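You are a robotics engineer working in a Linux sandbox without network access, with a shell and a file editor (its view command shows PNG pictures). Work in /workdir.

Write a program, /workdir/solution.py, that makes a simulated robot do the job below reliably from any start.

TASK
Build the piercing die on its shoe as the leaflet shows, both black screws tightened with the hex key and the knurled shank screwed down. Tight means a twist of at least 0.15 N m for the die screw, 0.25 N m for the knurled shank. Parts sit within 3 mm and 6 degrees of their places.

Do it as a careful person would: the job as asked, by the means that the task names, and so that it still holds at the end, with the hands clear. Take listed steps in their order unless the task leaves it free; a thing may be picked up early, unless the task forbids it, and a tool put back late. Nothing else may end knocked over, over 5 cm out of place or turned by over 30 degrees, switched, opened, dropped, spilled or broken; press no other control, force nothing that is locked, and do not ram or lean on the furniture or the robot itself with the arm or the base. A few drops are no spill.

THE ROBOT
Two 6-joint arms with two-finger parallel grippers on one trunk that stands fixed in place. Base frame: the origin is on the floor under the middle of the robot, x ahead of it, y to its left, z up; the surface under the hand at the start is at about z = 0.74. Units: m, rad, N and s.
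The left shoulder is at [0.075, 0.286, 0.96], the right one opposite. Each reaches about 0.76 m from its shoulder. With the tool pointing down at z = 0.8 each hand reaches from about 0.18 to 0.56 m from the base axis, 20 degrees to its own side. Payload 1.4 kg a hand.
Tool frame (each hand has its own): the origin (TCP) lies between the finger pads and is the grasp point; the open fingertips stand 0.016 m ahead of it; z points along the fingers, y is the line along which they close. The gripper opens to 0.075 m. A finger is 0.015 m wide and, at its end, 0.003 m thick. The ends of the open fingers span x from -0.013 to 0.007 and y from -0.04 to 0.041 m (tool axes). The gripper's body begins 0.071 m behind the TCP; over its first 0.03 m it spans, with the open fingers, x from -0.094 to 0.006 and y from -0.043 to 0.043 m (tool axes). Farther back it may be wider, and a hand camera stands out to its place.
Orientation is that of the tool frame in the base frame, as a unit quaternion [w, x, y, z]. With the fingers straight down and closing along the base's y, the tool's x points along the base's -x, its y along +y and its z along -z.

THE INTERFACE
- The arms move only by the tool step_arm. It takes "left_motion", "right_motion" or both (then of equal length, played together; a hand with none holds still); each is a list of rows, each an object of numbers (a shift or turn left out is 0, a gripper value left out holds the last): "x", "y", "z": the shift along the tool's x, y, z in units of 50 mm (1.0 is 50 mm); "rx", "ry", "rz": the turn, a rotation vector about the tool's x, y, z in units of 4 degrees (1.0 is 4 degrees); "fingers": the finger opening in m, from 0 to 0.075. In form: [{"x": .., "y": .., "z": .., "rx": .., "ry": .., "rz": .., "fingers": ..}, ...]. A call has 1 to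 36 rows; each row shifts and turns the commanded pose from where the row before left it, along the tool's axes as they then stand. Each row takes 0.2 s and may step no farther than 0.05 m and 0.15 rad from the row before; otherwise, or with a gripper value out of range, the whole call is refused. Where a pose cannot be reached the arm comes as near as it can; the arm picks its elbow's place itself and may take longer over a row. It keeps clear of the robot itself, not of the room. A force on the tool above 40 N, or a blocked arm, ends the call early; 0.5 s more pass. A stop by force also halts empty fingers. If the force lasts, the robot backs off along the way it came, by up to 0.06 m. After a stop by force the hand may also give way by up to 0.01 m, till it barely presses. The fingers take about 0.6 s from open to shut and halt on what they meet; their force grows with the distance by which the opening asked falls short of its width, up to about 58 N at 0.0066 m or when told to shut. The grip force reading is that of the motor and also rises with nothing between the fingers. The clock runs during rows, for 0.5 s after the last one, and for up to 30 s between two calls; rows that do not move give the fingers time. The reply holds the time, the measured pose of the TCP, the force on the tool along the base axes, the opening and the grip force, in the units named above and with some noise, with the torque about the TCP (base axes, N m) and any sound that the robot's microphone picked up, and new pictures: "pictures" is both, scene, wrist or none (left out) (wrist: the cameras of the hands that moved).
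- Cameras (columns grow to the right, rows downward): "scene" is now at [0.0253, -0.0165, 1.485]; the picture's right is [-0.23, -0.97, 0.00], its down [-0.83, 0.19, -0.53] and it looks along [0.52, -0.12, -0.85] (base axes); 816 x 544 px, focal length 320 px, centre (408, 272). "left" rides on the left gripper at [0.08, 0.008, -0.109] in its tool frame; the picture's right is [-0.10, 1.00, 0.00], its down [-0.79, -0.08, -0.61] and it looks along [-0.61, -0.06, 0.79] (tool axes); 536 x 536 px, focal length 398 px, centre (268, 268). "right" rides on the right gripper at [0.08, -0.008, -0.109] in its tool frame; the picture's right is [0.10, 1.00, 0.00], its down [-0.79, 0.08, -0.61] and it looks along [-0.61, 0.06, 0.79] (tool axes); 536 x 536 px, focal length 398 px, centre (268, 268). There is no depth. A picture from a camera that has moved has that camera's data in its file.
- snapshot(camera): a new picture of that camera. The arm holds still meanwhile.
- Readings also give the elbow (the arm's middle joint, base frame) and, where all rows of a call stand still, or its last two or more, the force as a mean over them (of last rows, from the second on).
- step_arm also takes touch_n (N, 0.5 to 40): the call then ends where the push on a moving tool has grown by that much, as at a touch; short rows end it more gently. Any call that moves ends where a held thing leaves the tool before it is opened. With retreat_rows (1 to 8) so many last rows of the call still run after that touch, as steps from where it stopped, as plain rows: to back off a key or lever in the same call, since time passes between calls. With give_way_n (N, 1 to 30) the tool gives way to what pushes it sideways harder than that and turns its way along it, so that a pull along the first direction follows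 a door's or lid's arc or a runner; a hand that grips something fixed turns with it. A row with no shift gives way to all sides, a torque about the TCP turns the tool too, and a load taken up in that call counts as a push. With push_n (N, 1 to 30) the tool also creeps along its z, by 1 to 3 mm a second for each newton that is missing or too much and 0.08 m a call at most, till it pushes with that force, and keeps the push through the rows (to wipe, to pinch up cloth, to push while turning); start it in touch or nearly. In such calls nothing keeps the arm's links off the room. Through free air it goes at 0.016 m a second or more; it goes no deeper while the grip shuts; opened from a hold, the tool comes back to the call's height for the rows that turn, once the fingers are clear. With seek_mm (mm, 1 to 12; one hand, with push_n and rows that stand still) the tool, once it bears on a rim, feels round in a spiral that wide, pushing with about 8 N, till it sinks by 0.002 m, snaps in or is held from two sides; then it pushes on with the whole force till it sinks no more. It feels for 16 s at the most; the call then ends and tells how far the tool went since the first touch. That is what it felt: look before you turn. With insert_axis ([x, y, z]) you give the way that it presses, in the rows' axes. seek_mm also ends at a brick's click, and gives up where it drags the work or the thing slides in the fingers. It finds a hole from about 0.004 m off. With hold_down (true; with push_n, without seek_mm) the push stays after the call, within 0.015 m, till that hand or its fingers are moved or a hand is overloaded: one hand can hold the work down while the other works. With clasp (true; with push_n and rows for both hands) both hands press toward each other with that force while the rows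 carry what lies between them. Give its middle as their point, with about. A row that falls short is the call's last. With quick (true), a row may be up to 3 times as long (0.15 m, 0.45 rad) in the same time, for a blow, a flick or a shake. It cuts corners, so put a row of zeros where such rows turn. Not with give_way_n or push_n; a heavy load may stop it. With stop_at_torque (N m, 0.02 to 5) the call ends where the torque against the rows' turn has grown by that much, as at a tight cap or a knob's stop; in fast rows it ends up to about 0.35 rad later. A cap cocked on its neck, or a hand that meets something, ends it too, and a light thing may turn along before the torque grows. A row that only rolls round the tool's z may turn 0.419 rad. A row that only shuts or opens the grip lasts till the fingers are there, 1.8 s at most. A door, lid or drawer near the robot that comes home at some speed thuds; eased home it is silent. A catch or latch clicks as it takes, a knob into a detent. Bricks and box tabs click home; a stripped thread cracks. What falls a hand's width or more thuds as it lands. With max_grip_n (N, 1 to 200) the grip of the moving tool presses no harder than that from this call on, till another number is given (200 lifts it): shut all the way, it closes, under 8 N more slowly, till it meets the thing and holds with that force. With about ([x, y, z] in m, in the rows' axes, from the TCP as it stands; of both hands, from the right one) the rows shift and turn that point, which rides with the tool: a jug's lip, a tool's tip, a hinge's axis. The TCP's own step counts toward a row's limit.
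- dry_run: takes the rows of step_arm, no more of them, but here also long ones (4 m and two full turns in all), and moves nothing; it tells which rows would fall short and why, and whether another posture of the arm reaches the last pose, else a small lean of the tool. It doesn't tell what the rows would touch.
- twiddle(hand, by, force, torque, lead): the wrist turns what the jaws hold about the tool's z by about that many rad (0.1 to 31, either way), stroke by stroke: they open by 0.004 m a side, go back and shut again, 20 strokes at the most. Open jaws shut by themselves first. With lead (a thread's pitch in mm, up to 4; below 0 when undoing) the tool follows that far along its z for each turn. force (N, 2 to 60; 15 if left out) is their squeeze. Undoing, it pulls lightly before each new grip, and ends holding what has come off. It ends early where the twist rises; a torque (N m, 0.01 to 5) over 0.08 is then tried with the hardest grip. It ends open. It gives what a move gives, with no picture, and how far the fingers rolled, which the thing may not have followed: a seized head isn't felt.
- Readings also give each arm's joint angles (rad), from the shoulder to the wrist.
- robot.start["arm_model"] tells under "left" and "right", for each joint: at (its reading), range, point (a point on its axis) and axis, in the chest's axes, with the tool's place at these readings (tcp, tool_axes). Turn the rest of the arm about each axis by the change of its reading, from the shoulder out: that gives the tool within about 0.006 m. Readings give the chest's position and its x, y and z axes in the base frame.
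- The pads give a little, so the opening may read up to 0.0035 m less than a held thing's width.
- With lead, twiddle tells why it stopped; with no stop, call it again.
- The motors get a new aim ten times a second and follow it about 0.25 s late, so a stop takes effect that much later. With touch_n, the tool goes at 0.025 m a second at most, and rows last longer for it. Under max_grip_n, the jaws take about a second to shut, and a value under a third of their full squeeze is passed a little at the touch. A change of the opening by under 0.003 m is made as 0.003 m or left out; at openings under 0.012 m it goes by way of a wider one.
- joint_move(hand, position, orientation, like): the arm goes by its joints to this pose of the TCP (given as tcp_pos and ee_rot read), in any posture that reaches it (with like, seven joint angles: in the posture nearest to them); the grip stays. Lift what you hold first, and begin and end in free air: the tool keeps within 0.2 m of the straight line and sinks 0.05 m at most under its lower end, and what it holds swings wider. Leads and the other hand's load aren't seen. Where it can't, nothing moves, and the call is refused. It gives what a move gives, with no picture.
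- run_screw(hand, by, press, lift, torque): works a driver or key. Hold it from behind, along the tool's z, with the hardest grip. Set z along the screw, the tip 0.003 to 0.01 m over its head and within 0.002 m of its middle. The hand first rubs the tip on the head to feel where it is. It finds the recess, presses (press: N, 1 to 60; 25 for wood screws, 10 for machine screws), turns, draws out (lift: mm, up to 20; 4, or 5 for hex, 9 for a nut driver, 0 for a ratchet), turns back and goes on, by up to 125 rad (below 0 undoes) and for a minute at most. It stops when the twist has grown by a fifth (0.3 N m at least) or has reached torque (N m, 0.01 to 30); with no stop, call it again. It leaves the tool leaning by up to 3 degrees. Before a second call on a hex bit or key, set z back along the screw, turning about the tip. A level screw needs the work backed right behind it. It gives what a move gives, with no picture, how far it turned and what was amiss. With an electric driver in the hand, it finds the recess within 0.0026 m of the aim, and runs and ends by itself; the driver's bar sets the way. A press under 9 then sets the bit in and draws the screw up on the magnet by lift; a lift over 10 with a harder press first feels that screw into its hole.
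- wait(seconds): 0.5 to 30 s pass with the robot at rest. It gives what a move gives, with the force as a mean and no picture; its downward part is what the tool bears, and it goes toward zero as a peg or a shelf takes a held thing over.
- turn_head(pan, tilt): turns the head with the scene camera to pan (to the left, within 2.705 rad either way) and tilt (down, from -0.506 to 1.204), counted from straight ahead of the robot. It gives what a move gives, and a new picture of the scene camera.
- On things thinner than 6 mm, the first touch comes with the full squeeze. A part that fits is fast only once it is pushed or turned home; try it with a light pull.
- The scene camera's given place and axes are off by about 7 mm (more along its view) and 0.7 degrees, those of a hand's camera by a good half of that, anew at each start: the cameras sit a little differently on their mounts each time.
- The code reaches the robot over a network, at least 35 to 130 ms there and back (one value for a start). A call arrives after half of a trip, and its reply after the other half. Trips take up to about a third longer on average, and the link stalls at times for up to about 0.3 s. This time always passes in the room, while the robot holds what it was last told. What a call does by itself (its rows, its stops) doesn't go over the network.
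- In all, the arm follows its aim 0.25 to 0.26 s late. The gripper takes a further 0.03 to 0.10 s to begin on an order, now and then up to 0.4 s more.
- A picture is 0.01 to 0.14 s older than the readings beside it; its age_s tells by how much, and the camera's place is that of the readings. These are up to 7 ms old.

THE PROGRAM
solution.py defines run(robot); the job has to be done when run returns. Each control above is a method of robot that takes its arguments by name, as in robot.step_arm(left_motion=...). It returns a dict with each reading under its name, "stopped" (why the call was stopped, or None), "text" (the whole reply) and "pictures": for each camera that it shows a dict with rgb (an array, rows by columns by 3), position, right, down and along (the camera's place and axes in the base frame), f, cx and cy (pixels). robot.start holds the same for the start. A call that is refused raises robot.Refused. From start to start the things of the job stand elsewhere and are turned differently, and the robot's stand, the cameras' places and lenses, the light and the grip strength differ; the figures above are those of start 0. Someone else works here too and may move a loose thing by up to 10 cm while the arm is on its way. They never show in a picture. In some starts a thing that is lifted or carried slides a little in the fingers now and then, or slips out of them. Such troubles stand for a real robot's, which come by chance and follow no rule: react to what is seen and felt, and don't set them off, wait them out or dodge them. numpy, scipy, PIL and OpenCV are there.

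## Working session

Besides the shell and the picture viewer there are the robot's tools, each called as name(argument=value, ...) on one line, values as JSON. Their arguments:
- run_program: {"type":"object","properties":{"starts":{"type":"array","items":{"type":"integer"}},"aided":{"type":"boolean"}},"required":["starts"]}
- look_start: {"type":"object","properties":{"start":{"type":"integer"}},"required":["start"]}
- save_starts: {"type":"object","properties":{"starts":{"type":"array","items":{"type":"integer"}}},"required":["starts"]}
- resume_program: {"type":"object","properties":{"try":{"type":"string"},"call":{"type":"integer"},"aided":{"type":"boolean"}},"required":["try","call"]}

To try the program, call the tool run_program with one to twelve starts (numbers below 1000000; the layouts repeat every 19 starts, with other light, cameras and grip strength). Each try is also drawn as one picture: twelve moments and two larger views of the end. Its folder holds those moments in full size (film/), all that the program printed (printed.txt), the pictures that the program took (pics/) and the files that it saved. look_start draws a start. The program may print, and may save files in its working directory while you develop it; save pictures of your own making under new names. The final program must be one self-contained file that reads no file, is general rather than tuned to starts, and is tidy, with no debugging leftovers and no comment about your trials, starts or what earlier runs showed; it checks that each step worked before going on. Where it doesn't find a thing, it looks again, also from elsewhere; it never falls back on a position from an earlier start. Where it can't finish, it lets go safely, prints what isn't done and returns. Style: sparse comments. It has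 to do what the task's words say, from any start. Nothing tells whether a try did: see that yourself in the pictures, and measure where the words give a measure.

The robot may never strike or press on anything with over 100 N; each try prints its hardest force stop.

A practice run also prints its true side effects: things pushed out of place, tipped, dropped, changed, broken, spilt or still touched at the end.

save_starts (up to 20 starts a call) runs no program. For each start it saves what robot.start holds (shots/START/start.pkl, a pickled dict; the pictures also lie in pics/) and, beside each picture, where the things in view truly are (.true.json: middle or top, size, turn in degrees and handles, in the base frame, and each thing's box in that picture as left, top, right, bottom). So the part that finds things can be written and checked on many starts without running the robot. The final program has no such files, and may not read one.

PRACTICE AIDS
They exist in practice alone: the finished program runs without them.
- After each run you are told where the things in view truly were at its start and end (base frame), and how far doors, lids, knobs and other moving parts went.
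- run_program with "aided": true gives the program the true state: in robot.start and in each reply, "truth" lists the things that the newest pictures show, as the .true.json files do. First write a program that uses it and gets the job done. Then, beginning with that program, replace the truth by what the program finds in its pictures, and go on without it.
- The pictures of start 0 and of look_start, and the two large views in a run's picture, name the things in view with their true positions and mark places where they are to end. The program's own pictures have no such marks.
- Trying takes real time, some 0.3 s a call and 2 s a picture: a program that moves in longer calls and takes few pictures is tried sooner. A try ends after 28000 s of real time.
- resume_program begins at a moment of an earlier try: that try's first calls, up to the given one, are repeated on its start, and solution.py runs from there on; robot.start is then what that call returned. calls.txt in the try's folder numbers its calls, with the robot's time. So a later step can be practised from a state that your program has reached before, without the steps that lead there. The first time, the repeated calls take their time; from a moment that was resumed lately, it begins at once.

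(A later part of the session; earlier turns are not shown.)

run_program(starts=[126,128,129,130,131,132,133,134], aided=true)

```text
start 126: the program ran to its end; ended at 3386 s after 2557 calls; force stops 0; side effects: none; picture: runs/067_start126/film.png
truly, at the start (base frame, m): guide pillar middle [0.543, 0.27, 0.801], turned -90.0 degrees; dowel pin middle [0.369, 0.284, 0.757], turned 172.0 degrees; die button middle [0.412, 0.364, 0.752], turned 144.0 degrees; die spring middle [0.547, -0.357, 0.765], turned 126.0 degrees; guide bush middle [0.677, -0.346, 0.753], turned 128.0 degrees; punch middle [0.627, 0.233, 0.764], turned -68.0 degrees; guide pillar middle [0.543, 0.22, 0.801], turned -90.0 degrees; dowel pin middle [0.614, 0.283, 0.757], turned 108.0 degrees; die button middle [0.371, -0.137, 0.752], turned 150.0 degrees; die spring middle [0.392, -0.313, 0.765], turned -86.0 degrees; guide bush middle [0.699, -0.479, 0.753], turned -1.0 degrees; punch middle [0.352, -0.037, 0.764], turned -54.0 degrees; die block middle [0.453, -0.449, 0.748], turned 5.0 degrees; punch plate middle [0.502, -0.255, 0.749], turned 0.0 degrees; die screw middle [0.336, 0.058, 0.745], turned 155.0 degrees; die screw middle [0.633, 0.038, 0.745], turned -33.0 degrees
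truly, at the end (base frame, m): 
Mishap: the key has slipped in the fingers.
Mishap: the shank slipped out of the fingers.
Mishap: the key is not where it was.
GAVE UP no key is to be seen leave the key in its stand
calls 2556 real 2124 cpu 192 MB 489

start 128: the program ran to its end; ended at 3230 s after 2202 calls; force stops 0; side effects: none; picture: runs/067_start128/film.png
truly, at the start (base frame, m): guide pillar middle [0.443, 0.17, 0.801], turned -90.0 degrees; die button middle [0.258, 0.131, 0.752], turned 148.0 degrees; die spring middle [0.34, -0.191, 0.765], turned -119.0 degrees; guide bush middle [0.466, -0.301, 0.753], turned 22.0 degrees; punch middle [0.571, -0.11, 0.764], turned 5.0 degrees; guide pillar middle [0.443, 0.12, 0.801], turned -90.0 degrees; die button middle [0.52, -0.074, 0.752], turned 7.0 degrees; die spring middle [0.551, -0.441, 0.765], turned -32.0 degrees; punch middle [0.463, -0.207, 0.764], turned 54.0 degrees; die block middle [0.439, -0.429, 0.748], turned -80.0 degrees; punch plate middle [0.28, -0.313, 0.749], turned -83.0 degrees; die screw middle [0.302, -0.113, 0.745], turned -164.0 degrees; die screw middle [0.572, -0.029, 0.745], turned 126.0 degrees; knurled shank middle [0.287, -0.052, 0.759], turned -122.0 degrees; red hex key middle [0.518, -0.54, 0.805], turned -90.0 degrees; leaflet middle [0.735, -0.099, 0.873], turned -95.0 degrees
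truly, at the end (base frame, m): guide pillar middle [0.408, -0.102, 0.8], turned -89.0 degrees; die button middle [0.409, -0.173, 0.778], turned -71.0 degrees; die spring middle [0.407, -0.218, 0.79], turned -147.0 degrees; guide bush middle [0.407, -0.218, 0.829], turned 52.0 degrees; punch middle [0.407, -0.147, 0.819], turned 67.0 degrees; guide pillar middle [0.408, -0.218, 0.8], turned 179.0 degrees; die button middle [0.409, -0.148, 0.778], turned -3.0 degrees; die spring middle [0.408, -0.102, 0.79], turned 31.0 degrees; guide bush middle [0.408, -0.102, 0.829], turned 157.0 degrees; punch middle [0.407, -0.173, 0.819], turned 73.0 degrees; die block middle [0.409, -0.16, 0.773], turned 90.0 degrees; punch plate middle [0.407, -0.16, 0.824], turned 90.0 degrees; die screw middle [0.39, -0.137, 0.774], turned 41.0 degrees; knurled shank middle [0.407, -0.16, 0.859], turned 173.0 degrees; red hex key middle [0.518, -0.542, 0.805], turned -89.0 degrees
Mishap: the key has slipped in the fingers.
Mishap: the key has slipped in the fingers.
Mishap: the key has slipped in the fingers.
Mishap: the key has slipped in the fingers.
Mishap: the bush is not where it was.
calls 2201 real 2129 cpu 202 MB 429

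start 129: the program ran to its end; ended at 2339 s after 1697 calls; force stops 0; side effects: none; picture: runs/067_start129/film.png
truly, at the start (base frame, m): dowel pin middle [0.371, 0.314, 0.757], turned 158.0 degrees; die button middle [0.404, 0.007, 0.752], turned 119.0 degrees; die spring middle [0.631, -0.034, 0.765], turned -179.0 degrees; guide bush middle [0.424, -0.252, 0.753], turned -18.0 degrees; punch middle [0.343, -0.008, 0.764], turned -137.0 degrees; guide pillar middle [0.543, 0.22, 0.801], turned -90.0 degrees; dowel pin middle [0.527, 0.084, 0.757], turned 80.0 degrees; die button middle [0.623, 0.106, 0.752], turned -47.0 degrees; die spring middle [0.507, -0.239, 0.765], turned 46.0 degrees; guide bush middle [0.429, -0.449, 0.753], turned 80.0 degrees; punch middle [0.644, -0.14, 0.764], turned -98.0 degrees; die block middle [0.632, -0.287, 0.748], turned -122.0 degrees; punch plate middle [0.346, -0.195, 0.749], turned 101.0 degrees; die screw middle [0.458, 0.35, 0.745], turned 125.0 degrees; die screw middle [0.362, 0.263, 0.745], turned -179.0 degrees; knurled shank middle [0.618, -0.072, 0.758], turned -79.0 degrees
truly, at the end (base frame, m): guide pillar middle [0.508, -0.002, 0.8], turned -79.0 degrees; die button middle [0.508, -0.072, 0.778], turned -74.0 degrees; die spring middle [0.508, -0.002, 0.79], turned -146.0 degrees; guide bush middle [0.508, -0.118, 0.829], turned 60.0 degrees; punch middle [0.507, -0.073, 0.819], turned -137.0 degrees; guide pillar middle [0.508, -0.118, 0.8], turned -59.0 degrees; dowel pin middle [0.49, -0.083, 0.762], turned 34.0 degrees; die button middle [0.508, -0.047, 0.778], turned -85.0 degrees; die spring middle [0.507, -0.118, 0.79], turned 60.0 degrees; guide bush middle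 [0.508, -0.002, 0.829], turned 157.0 degrees; punch middle [0.507, -0.047, 0.819], turned -67.0 degrees; die block middle [0.508, -0.06, 0.773], turned -90.0 degrees; punch plate middle [0.507, -0.06, 0.824], turned 90.0 degrees; die screw middle [0.49, -0.037, 0.774], turned -69.0 degrees; knurled shank middle [0.507, -0.06, 0.859], turned -93.0 degrees
calls 1696 real 1562 cpu 124 MB 401

start 130: the program ran to its end; ended at 3374 s after 2198 calls; force stops 0; side effects: none; picture: runs/067_start130/film.png
truly, at the start (base frame, m): guide pillar middle [0.393, 0.52, 0.801], turned -90.0 degrees; dowel pin middle [0.289, 0.346, 0.757], turned 101.0 degrees; die button middle [0.442, 0.257, 0.752], turned 6.0 degrees; die spring middle [0.498, 0.075, 0.765], turned -119.0 degrees; guide bush middle [0.407, -0.101, 0.753], turned -162.0 degrees; punch middle [0.506, 0.312, 0.764], turned 8.0 degrees; guide pillar middle [0.393, 0.47, 0.801], turned -90.0 degrees; dowel pin middle [0.199, 0.597, 0.757], turned -177.0 degrees; die button middle [0.247, 0.655, 0.752], turned 79.0 degrees; die spring middle [0.34, -0.136, 0.765], turned 28.0 degrees; guide bush middle [0.402, -0.034, 0.753], turned -63.0 degrees; die block middle [0.481, 0.16, 0.748], turned 54.0 degrees; punch plate middle [0.246, 0.025, 0.749], turned -158.0 degrees; die screw middle [0.511, 0.491, 0.745], turned 150.0 degrees; die screw middle [0.415, 0.356, 0.745], turned -21.0 degrees; knurled shank middle [0.213, 0.401, 0.759], turned 79.0 degrees
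truly, at the end (base frame, m): guide pillar middle [0.358, 0.248, 0.8], turned 44.0 degrees; guide bush middle [0.357, 0.247, 0.829], turned -129.0 degrees; guide pillar middle [0.357, 0.132, 0.8], turned -147.0 degrees; guide bush middle [0.356, 0.132, 0.829], turned -51.0 degrees; die block middle [0.358, 0.19, 0.773], turned 90.0 degrees; punch plate middle [0.357, 0.189, 0.824], turned -90.0 degrees; knurled shank middle [0.357, 0.189, 0.859], turned -163.0 degrees
Mishap: the block is not where it was.
Mishap: the key has slipped in the fingers.
Mishap: the key has slipped in the fingers.
calls 2197 real 2293 cpu 240 MB 398

start 131: the program ran to its end; ended at 2028 s after 1467 calls; force stops 0; side effects: none; picture: runs/067_start131/film.png
truly, at the start (base frame, m): guide pillar middle [0.443, 0.32, 0.801], turned -90.0 degrees; dowel pin middle [0.485, 0.111, 0.757], turned -111.0 degrees; die button middle [0.286, 0.103, 0.752], turned -28.0 degrees; die spring middle [0.463, -0.236, 0.765], turned 155.0 degrees; guide bush middle [0.48, -0.153, 0.753], turned -156.0 degrees; punch middle [0.516, 0.076, 0.764], turned -36.0 degrees; guide pillar middle [0.443, 0.27, 0.801], turned -90.0 degrees; dowel pin middle [0.497, 0.407, 0.757], turned 25.0 degrees; die button middle [0.498, -0.104, 0.752], turned 169.0 degrees; die spring middle [0.352, -0.351, 0.765], turned 60.0 degrees; punch middle [0.605, 0.302, 0.764], turned -117.0 degrees; die block middle [0.296, 0.037, 0.748], turned 175.0 degrees; punch plate middle [0.288, -0.123, 0.749], turned -88.0 degrees; die screw middle [0.22, 0.09, 0.745], turned -163.0 degrees; die screw middle [0.336, 0.109, 0.745], turned -66.0 degrees; knurled shank middle [0.334, 0.496, 0.759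], turned 122.0 degrees
truly, at the end (base frame, m): guide pillar middle [0.407, -0.068, 0.8], turned 165.0 degrees; guide bush middle [0.406, -0.068, 0.83], turned 40.0 degrees; guide pillar middle [0.408, 0.048, 0.8], turned -122.0 degrees; guide bush middle [0.407, 0.048, 0.829], turned 67.0 degrees; punch middle [0.407, 0.003, 0.819], turned 156.0 degrees; punch plate middle [0.407, -0.01, 0.824], turned -91.0 degrees; knurled shank middle [0.407, -0.01, 0.859], turned 28.0 degrees
Mishap: the screw lies otherwise than it seemed.
calls 1466 real 1435 cpu 161 MB 390

start 132: the program ran to its end; ended at 2659 s after 1958 calls; force stops 0; side effects: none; picture: runs/067_start132/film.png
truly, at the start (base frame, m): guide pillar middle [0.493, 0.22, 0.801], turned -90.0 degrees; dowel pin middle [0.396, -0.004, 0.757], turned 12.0 degrees; die button middle [0.303, -0.122, 0.752], turned -85.0 degrees; die spring middle [0.534, -0.398, 0.765], turned -158.0 degrees; guide bush middle [0.455, -0.292, 0.753], turned 52.0 degrees; punch middle [0.576, 0.289, 0.764], turned 38.0 degrees; guide pillar middle [0.493, 0.17, 0.801], turned -90.0 degrees; dowel pin middle [0.377, -0.047, 0.757], turned 161.0 degrees; die button middle [0.571, 0.059, 0.752], turned 93.0 degrees; die spring middle [0.365, -0.19, 0.765], turned -118.0 degrees; guide bush middle [0.577, -0.279, 0.753], turned -179.0 degrees; punch middle [0.354, -0.128, 0.764], turned 166.0 degrees; die block middle [0.569, -0.175, 0.748], turned 116.0 degrees; punch plate middle [0.353, -0.496, 0.749], turned -130.0 degrees; die screw middle [0.286, 0.223, 0.745], turned -125.0 degrees; die screw middle [0.377, 0.063, 0.745], turned 3.0 degrees
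truly, at the end (base frame, m): dowel pin middle [0.44, -0.133, 0.763], turned -93.0 degrees; guide bush middle [0.458, -0.052, 0.829], turned -143.0 degrees; die block middle [0.458, -0.11, 0.773], turned 90.0 degrees; punch plate middle [0.457, -0.11, 0.824], turned -90.0 degrees; die screw middle [0.44, -0.087, 0.774], turned 129.0 degrees; knurled shank middle [0.457, -0.11, 0.859], turned 168.0 degrees
Mishap: the screw sits askew in the fingers.
Mishap: the key has slipped in the fingers.
Mishap: the key has slipped in the fingers.
Mishap: the key has slipped in the fingers.
calls 1957 real 1822 cpu 166 MB 394

start 133: the program ran to its end; ended at 2797 s after 2169 calls; force stops 0; side effects: none; picture: runs/067_start133/film.png
truly, at the start (base frame, m): guide pillar middle [0.543, 0.17, 0.801], turned -90.0 degrees; dowel pin middle [0.351, 0.018, 0.757], turned 85.0 degrees; die button middle [0.639, 0.057, 0.752], turned 127.0 degrees; die spring middle [0.608, -0.252, 0.765], turned 170.0 degrees; guide bush middle [0.384, -0.483, 0.753], turned 12.0 degrees; punch middle [0.46, -0.041, 0.764], turned 135.0 degrees; guide pillar middle [0.543, 0.12, 0.801], turned -90.0 degrees; dowel pin middle [0.64, -0.068, 0.757], turned 45.0 degrees; die button middle [0.355, 0.138, 0.752], turned -172.0 degrees; die spring middle [0.368, -0.235, 0.765], turned -133.0 degrees; guide bush middle [0.41, -0.542, 0.753], turned 16.0 degrees; punch middle [0.495, 0.293, 0.764], turned -67.0 degrees; die block middle [0.561, -0.335, 0.748], turned -111.0 degrees; punch plate middle [0.39, -0.366, 0.749], turned 92.0 degrees; die screw middle [0.377, 0.073, 0.745], turned -111.0 degrees; die screw middle [0.359, -0.143, 0.745], turned -143.0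 degrees
truly, at the end (base frame, m): guide pillar middle [0.508, -0.102, 0.8], turned -89.0 degrees; punch middle [0.508, -0.172, 0.819], turned -78.0 degrees; guide pillar middle [0.508, -0.218, 0.8], turned 180.0 degrees; guide bush middle [0.508, -0.218, 0.829], turned -114.0 degrees; punch plate middle [0.508, -0.159, 0.824], turned 90.0 degrees; knurled shank middle [0.508, -0.159, 0.859], turned 116.0 degrees
Mishap: the key has slipped in the fingers.
Mishap: the spring is not where it was.
Mishap: the spring slipped out of the fingers.
calls 2168 real 1820 cpu 148 MB 387

start 134: the program ran to its end; ended at 2551 s after 1922 calls; force stops 0; side effects: none; picture: runs/067_start134/film.png
truly, at the start (base frame, m): guide pillar middle [0.493, 0.22, 0.801], turned -90.0 degrees; dowel pin middle [0.571, 0.049, 0.757], turned -74.0 degrees; die button middle [0.655, 0.178, 0.752], turned 39.0 degrees; die spring middle [0.592, -0.161, 0.765], turned 62.0 degrees; guide bush middle [0.35, -0.593, 0.753], turned 149.0 degrees; punch middle [0.355, -0.022, 0.764], turned 161.0 degrees; guide pillar middle [0.493, 0.17, 0.801], turned -90.0 degrees; dowel pin middle [0.605, 0.137, 0.757], turned 37.0 degrees; die button middle [0.375, 0.023, 0.752], turned -173.0 degrees; die spring middle [0.535, -0.288, 0.765], turned 70.0 degrees; guide bush middle [0.48, -0.378, 0.753], turned -77.0 degrees; punch middle [0.273, -0.118, 0.764], turned -120.0 degrees; die block middle [0.356, -0.33, 0.748], turned 153.0 degrees; punch plate middle [0.361, -0.175, 0.749], turned 80.0 degrees; die screw middle [0.599, -0.094, 0.745], turned 7.0 degrees; die screw middle [0.57, 0.097, 0.745], turned -115.0 degrees
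truly, at the end (base frame, m): guide bush middle [0.35, -0.593, 0.753], turned 149.0 degrees; die spring middle [0.535, -0.288, 0.765], turned 70.0 degrees; guide bush middle [0.48, -0.378, 0.753], turned -77.0 degrees
Mishap: the key has slipped in the fingers.
Mishap: the key has slipped in the fingers.
Mishap: the key has slipped in the fingers.
Mishap: the key has slipped in the fingers.
Mishap: the key has slipped in the fingers.
Mishap: the key has slipped in the fingers.
Mishap: the key has slipped in the fingers.
Mishap: the key has slipped in the fingers.
GAVE UP the screws do not get tight tighten the screws
calls 1921 real 1709 cpu 129 MB 398
```

```bash
cd /workdir; grep -n -E "== state|wound|TROUBLE|steady|held|key plan|sight|grip|return key|vantages" runs/067_start134/notes.txt | cut -c1-190 | sed -n '/tighten the screws/,$p' | head -150
```

```text
242:== state 460 tighten the screws
244:  sight key 0.97 101 [-0.49  0.17  2.8 ] 0.15
245:key plan 12.53 right tilt 40.0 6 [126, 126]
247:  sight key 0.91 128 [0.05 1.67 0.83] -0.41
249:  grip 17.1 18 [-0.5   0.23  1.07 -0.18  0.06  0.02]
250:== state 475 
251:  vantages 100 [(429, 149, 26), (330, 90, 15)] barred 1
259:  held [ 1.71 -0.11 -0.75] 0.98 
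272:  steady [-0.92  0.09  0.15]
280:  held [ 2.16 -0.24 -0.76] 0.88 
286:   wound 125.93 Tz 0.04 [] F [-4.2 -5.5 -1.9] off [ 0.51 -4.23  0.06]
294:  held [ 2.43 -0.26 -0.89] 1.34 
299:   wound 125.68 Tz 0.08 [] F [-1.2 -2.4  0.1] off [ 1.12 -4.65  1.41]
305:  held [ 2.65 -0.23 -1.01] 3.27 
310:   wound 126.0 Tz 0.05 [] F [-3.5 -5.1 -2.6] off [ 0.21 -3.36 -0.31]
316:  held [ 3.22 -0.18 -1.07] 4.47 
321:   wound 125.82 Tz 0.07 [] F [-4.1 -5.9  0.1] off [ 0.91 -4.37  0.5 ]
327:  held [ 4.41 -0.16 -2.02] 5.53 
333:   wound 125.95 Tz 0.06 [] F [-3.4 -5.9 -0.9] off [ 1.96 -3.78  2.15]
342:  held [ 5.17 -0.09 -2.74] 5.72 
346:   wound 126.04 Tz 0.06 [] F [4.2 0.9 2.7] off [ 2.98 -5.27  2.45]
356:  held [ 2.03 -0.25 -0.08] 11.57 
360:   wound 126.0 Tz 0.08 [] F [-2.2 -5.4 -3. ] off [ 2.27 -4.08  2.07]
366:  held [ 1.7  -0.26  0.65] 13.87 
367:TROUBLE the key has slipped in the fingers
368:  return key 1.92 stand 6.0
370:  vantages 62 [(391, 129, 10), (398, 100, 9)] barred 1
386:  sight key 0.84 92 [0.1  0.01 1.09] 0.14
388:  sight key 0.83 99 [ 0.22 -0.33  2.22] 0.45
389:key plan 12.53 right tilt 40.0 6 [126, 126]
391:  sight key 0.93 126 [-0.36  2.09  1.13] -0.15
393:  grip 17.1 18 [-0.44 -0.19  1.14  0.08  0.08  0.02]
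394:== state 687 
395:  vantages 100 [(294, 66, 14), (406, 136, 16)] barred 1
405:  held [ 4.18  0.04 -1.49] 1.46 
418:  steady [-1.26 -0.1   0.5 ]
424:  held [ 6.36 -0.04 -0.93] 2.6 
429:   wound 125.81 Tz 0.05 [] F [-4.  -3.2 -0.9] off [ 4.56 -6.04  2.48]
440:  held [ 6.72 -0.24 -0.9 ] 1.6 
446:   wound 125.91 Tz 0.04 [] F [-2.1 -4.  -0.6] off [ 3.2  -6.16  3.14]
452:  held [ 7.19 -0.19 -2.09] 5.27 
458:   wound 125.78 Tz 0.05 [] F [-4.1 -4.2  2.5] off [ 2.16 -5.94  4.02]
464:  held [ 7.11 -0.16 -1.9 ] 10.43 
470:   wound 125.82 Tz 0.02 [] F [-2.2 -5.  -0.2] off [ 1.63 -5.79  2.65]
481:  held [ 7.17 -0.17 -2.3 ] 12.65 
482:TROUBLE the key has slipped in the fingers
483:  return key 1.87 stand 6.0
485:  vantages 72 [(505, 93, 14), (420, 128, 10)] barred 1
500:  sight key 0.92 91 [0.38 0.51 0.88] 0.87
502:  sight key 0.94 111 [0.14 1.34 2.43] -0.11
503:key plan 12.53 right tilt 40.0 6 [126, 126]
505:  sight key 0.94 126 [-0.02  2.44  1.31] -0.2
507:  grip 16.8 18 [ 0.93 -0.73  0.74  0.07  0.16 -0.2 ]
508:== state 852 
509:  vantages 100 [(309, 72, 12), (400, 148, 18)] barred 1
517:  held [ 0.99 -0.17 -3.27] 0.46 
530:  steady [-1.09 -0.26 -0.01]
536:  held [ 1.42 -0.17 -4.51] 0.34 
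540:   wound 125.88 Tz 0.01 [] F [ 0.1 -2.6 -0.4] off [ 3.82 -7.1   2.42]
548:  held [ 2.31 -0.23 -5.57] 3.51 
554:   wound 125.76 Tz 0.05 [] F [-3.1 -3.9  3. ] off [ 1.74 -5.21  3.37]
565:  held [ 3.19 -0.23 -3.93] 6.41 
570:   wound 125.59 Tz 0.01 [] F [-3.  -2.8 -0.7] off [ 0.72 -2.29  2.23]
576:  held [ 2.98 -0.22 -3.62] 9.23 
580:   wound 125.72 Tz 0.03 [] F [-0.5 -1.8  2.5] off [ 3.25 -4.63  3.92]
591:  held [ 4.03 -0.2  -4.24] 12.46 
592:TROUBLE the key has slipped in the fingers
593:  return key 1.9 stand 6.0
595:  vantages 65 [(499, 95, 15), (466, 124, 15)] barred 1
610:  sight key 0.96 93 [-0.83  2.    1.22] 0.33
612:  sight key 0.94 87 [ 0.16  1.26 -0.45] 0.2
613:key plan 12.53 right tilt 40.0 6 [126, 126]
615:  sight key 0.95 129 [0.12 2.83 1.59] -0.04
617:  grip 16.8 18 [ 0.52 -0.45  1.57 -0.03  0.26  0.1 ]
618:== state 1014 
619:  vantages 100 [(362, 76, 14), (413, 140, 23)] barred 1
625:  held [-1.19 -0.18 -3.52] 1.72 
638:  steady [-1.07 -0.51  0.51]
646:  held [-0.59 -0.2  -3.65] 1.85 
652:   wound 125.81 Tz 0.08 [] F [-3.  -4.2  1.4] off [ 3.18 -7.29  2.6 ]
660:  held [ 0.71 -0.19 -5.1 ] 4.34 
666:   wound 126.05 Tz 0.04 [] F [ 0.3 -4.4  0.1] off [ 4.97 -9.    3.61]
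674:  held [ 1.18 -0.2  -5.91] 7.6 
680:   wound 126.44 Tz 0.04 [] F [-3.  -5.3  0.4] off [ 4.76 -7.03  3.25]
688:  held [ 1.46 -0.18 -4.73] 12.05 
689:TROUBLE the key has slipped in the fingers
690:  return key 1.87 stand 6.0
692:  vantages 66 [(377, 129, 8), (454, 101, 14)] barred 1
707:  sight key 0.92 98 [0.52 1.9  1.15] 0.5
709:  sight key 0.92 108 [-0.2   1.29  1.75] 0.24
710:key plan 12.53 right tilt 40.0 6 [126, 126]
713:  sight key 0.94 126 [0.06 2.77 1.2 ] -0.2
715:  grip 17.1 18 [ 0.22  0.41  1.04 -0.11  0.22  0.04]
716:== state 1168 
717:  vantages 100 [(302, 71, 15), (406, 140, 20)] barred 1
725:  held [ 1.96 -0.09 -1.35] 0.93 
738:  steady [-0.97 -0.05  0.17]
744:  held [ 2.72 -0.16 -1.46] 0.76 
749:   wound 126.03 Tz 0.04 [] F [-2.9 -4.7  0.6] off [ 4.09 -8.3   3.59]
760:  held [ 2.29 -0.45 -0.33] 1.67 
765:   wound 125.84 Tz 0.03 [] F [-3.3 -3.9  0.7] off [ 1.42 -3.34  2.64]
771:  held [ 3.06 -0.19 -2.02] 5.49 
775:   wound 125.89 Tz 0.07 [] F [ 2.2 -0.8  0.4] off [ 4.44 -5.97  3.39]
783:  held [ 3.19 -0.16 -1.85] 9.87 
787:   wound 126.12 Tz 0.06 [] F [-2.5 -5.1  0. ] off [ 3.41 -6.36  3.84]
795:  held [ 2.89 -0.17 -1.29] 13.96 
796:TROUBLE the key has slipped in the fingers
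797:  return key 1.9 stand 6.0
799:  vantages 63 [(429, 122, 16), (567, 90, 14)] barred 1
814:  sight key 0.94 103 [0.38 2.62 0.65] 0.36
816:  sight key 0.95 106 [-0.21  2.09  1.3 ] 0.23
817:key plan 12.53 right tilt 40.0 6 [126, 126]
819:  sight key 0.96 130 [-0.14  2.62  1.47] 0.07
821:  grip 16.8 18 [ 1.36 -0.65  1.5   0.07  0.27 -0.18]
822:== state 1319 
823:  vantages 100 [(332, 74, 18), (404, 145, 13)] barred 1
831:  held [-0.44 -0.18 -4.37] 0.8 
846:  steady [-0.88  0.25  0.66]
854:  held [-0.2  -0.2  -4.24] 0.95 
859:   wound 125.64 Tz 0.03 [] F [-1.9 -3.9  0. ] off [ 2.99 -5.3   2.35]
872:  held [ 0.8  -0.25 -5.49] 3.87 
876:   wound 125.78 Tz 0.07 [] F [-2.2 -4.2  2.3] off [ 3.29 -6.12  4.21]
886:  held [ 0.86 -0.22 -5.42] 8.6 
890:   wound 125.54 Tz 0.04 [] F [-3.2 -4.1  3.6] off [ 2.48 -5.66  3.7 ]
900:  held [ 1.14 -0.21 -4.9 ] 13.18 
901:TROUBLE the key has slipped in the fingers
902:  return key 1.9 stand 6.0
904:  vantages 67 [(503, 93, 17), (446, 131, 12)] barred 1
921:  sight key 0.89 92 [-0.89  0.15  1.1 ] 1.24
923:  sight key 0.91 96 [-0.67  0.86  0.61] -0.49
924:key plan 12.53 right tilt 40.0 6 [126, 126]
926:  sight key 0.92 134 [-0.44  3.21  1.19] -0.18
928:  grip 17.1 18 [-0.34 -0.51  0.76  0.07 -0.03  0.15]
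929:== state 1458 
930:  vantages 100 [(302, 81, 16), (448, 148, 18)] barred 1
936:  held [-0.16 -0.11 -1.13] 1.69 
951:  steady [-1.03 -0.52  0.05]
959:  held [ 0.15 -0.17 -0.82] 2.01 
965:   wound 93.78 Tz 0.47 [0.47] F [-1.7 -3.7 -2.3] off [ 1.07 -2.53  0.41]
975:  held [ 0.05 -0.19 -0.8 ] 2.08 
979:   wound 126.31 Tz 0.06 [] F [-3.1 -2.7  0.7] off [4.1  0.98 2.65]
987:  held [ 0.31 -0.15 -0.63] 2.35 
992:   wound 37.19 Tz 0.49 [0.49] F [-1.2 -0.9 -2.1] off [1.29 0.78 0.67]
993:== state 1539 
995:  vantages 100 [(296, 72, 20), (419, 139, 18)] barred 1
1005:  held [ 0.1  -0.05 -0.33] 3.8 
1024:  steady [-0.55 -0.55  0.12]
1032:  held [ 1.72  0.02 -0.33] 4.22 
1036:   wound 126.0 Tz 0.04 [] F [-1.3 -5.5 -1.8] off [ 4.47 -4.28  3.23]
1047:  held [ 2.33 -0.11 -2.74] 6.09 
```

```bash
cd /workdir; grep -v -E "host|lag|miss|wide|settle" runs/067_start126/notes.txt | tail -60 | cut -c1-200
```

```text
  inspect punch 0.89 92 [-0.02 -0.01  0.66] -0.06 [0.89, 0.2, 0.22, 0.22, 0.18, 0.2] (array([ 6.48, -5.36,  0.5 ]), -40.0, 0)
== state 1848 fit a shank
shank plan right 3.36 0.73 tilt -136 [ 6.56  0.   12.05] drop 0 [602.81 -74.15  19.06] to [ 360.   -319.96   28.79]
  spot shank q 2.26 1.0 share 0.76 166 [2.  1.5 0. ] [-0.31 -0.19 -0.62 -0.69]
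  aside [0. 1. 0. 1.]
  grip 42.8 44.0 [ 0.42  0.75  1.08 -0.01  0.11 -0.25]
   track 1 0.84 170 [ 0.24 -0.02 -1.82] arm [ 0. -0. -0.] [0.48 0.08 0.14]
   down -2.41 -1 [-1.17 -2.84] F [-1.6 -0.8  1.8] 0.0
shank plan right 0.99 2.54 tilt 72 [-7.61  0.   47.47] drop 0 [ 360.   -290.     19.06] to [501.06 -80.13  92.5 ]
  spot shank q 2.21 1.0 share 0.78 165 [1.  3.5 0. ] [ 0.04 -0.63 -0.11 -0.12]
  grip 19.2 20.0 [-0.25 -0.44 -0.13 -0.19 -0.21  0.21]
  STOP right stopped in row 7 (right hand): the held thing left the tool; the commanded pose is now the measured one [] [-0.8 -0.2  0.1] 0.0
LOST the shank slipped out of the fingers
sweep 71 8 0 0
  part shank [ 360.81 -272.38   19.06] 108 2.22 4675 7.38
shank plan right 0.94 2.6 tilt 72 [-7.61  0.   23.47] drop 0 [ 360.81 -272.38   19.06] to [501.06 -80.13  92.5 ]
  spot shank q 2.28 1.0 share 0.78 165 [1. 1. 0.] [-0.27 -0.33 -0.12  0.02]
  grip 42.8 44.0 [ 0.02 -0.76  0.28 -0.09 -0.01 -0.04]
  vantages 100 [(291, 80, 23), (305, 176, 14)] barred 1
   track 3 0.79 312 [-1.6   0.17 -0.76] arm [-1.78 -1.1  -1.5 ] [0.35 0.24 0.23]
   down -5.52 -1 [-2.48 -2.8 ] F [-0.4  0.  -0.4] -0.3
   track 3 0.72 214 [-0.15  0.16  0.5 ] arm [-1.92 -1.13 -0.93] [0.4  0.37 0.3 ]
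  foot [ -0.25  -0.44 -10.09]
  inspect shank 0.81 348 [0.04 0.24 0.19] -0.41 [0.81, 0.45, 0.44, 0.29] 
== state 1959 screw the shank down
stroke right 150 5.93 (1.5, 0, 11) tilt 40.0
  grip 42.8 [0.78 0.16 1.32] 
   wound 149.62 Tz 0.06 [] F [-4.2 -3.6  1.6] off [0.41 0.2  2.22]
  grip 42.8 [ 1.36  0.83 -1.51] 
   wound 149.55 Tz 0.1 [] F [-3.9 -5.1 -0.2] off [ 0.21 -0.71 -0.25]
  grip 42.8 [ 0.66  0.51 -0.46] 
   wound 149.28 Tz 0.05 [] F [ 0.7 -0.9  0.5] off [ 0.47 -0.31  0.84]
  grip 42.8 [0.55 2.58 1.05] 
   wound 149.6 Tz 0.07 [] F [-2.2 -4.2  0.7] off [ 1.8  -0.91  2.45]
  grip 42.8 [0.53 0.13 0.82] 
   wound 149.5 Tz 0.06 [] F [-4.7 -5.2 -0.1] off [ 1.33 -0.75  1.64]
  grip 42.5 [0.63 0.03 0.24] 
   wound 149.56 Tz 0.02 [] F [-4.3 -4.9  0.7] off [ 0.57 -0.47  1.47]
  grip 43.1 [ 1.09 -0.41  0.18] 
   wound 149.49 Tz 0.09 [] F [-5.  -4.5  0.6] off [ 0.44 -0.67  1.55]
  grip 42.5 [1.13 0.65 0.81] 
   wound 149.27 Tz 0.12 [] F [-5.2 -5.6 -0.2] off [ 1.13 -1.2   1.84]
  grip 42.8 [1.05 1.21 1.18] 
   wound 149.34 Tz 0.07 [] F [-4.7 -4.3  0.5] off [ 1.44 -0.95  2.15]
  grip 42.8 [ 1.58  1.2  -1.11] 
  STOP right stopped in row 28 (right hand): the torque grew by the amount asked; the commanded pose is now the measured one [] [2.5 2.6 1.8] 42.8
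   wound 137.9 Tz 0.56 [0.56] F [-3.2 -6.2  0.2] off [1.5  0.58 0.11]
  NO vantages
  inspect shank 0.74 185 [-0.49  0.25  0.92] 0.12 [0.74, 0.36, 0.34, 0.41, 0.3] 
== state 2031 leave the key in its stand
key plan right 2.12 3.32 tilt 56 [-3.09  0.   98.64] drop 0 [546.09 149.18  65.  ] to [ 597.59 -465.23    2.61]
  sight key 0.54 89 [-3.49  0.3  -0.6 ] 1.07
LOST the key is not where it was
sweep 62 11 4 0
sweep 287 25 52 24
sweep 557 36 164 27
sweep 557 36 162 23
sweep 557 36 175 23
GAVE UP no key is to be seen
== state 2554 
```

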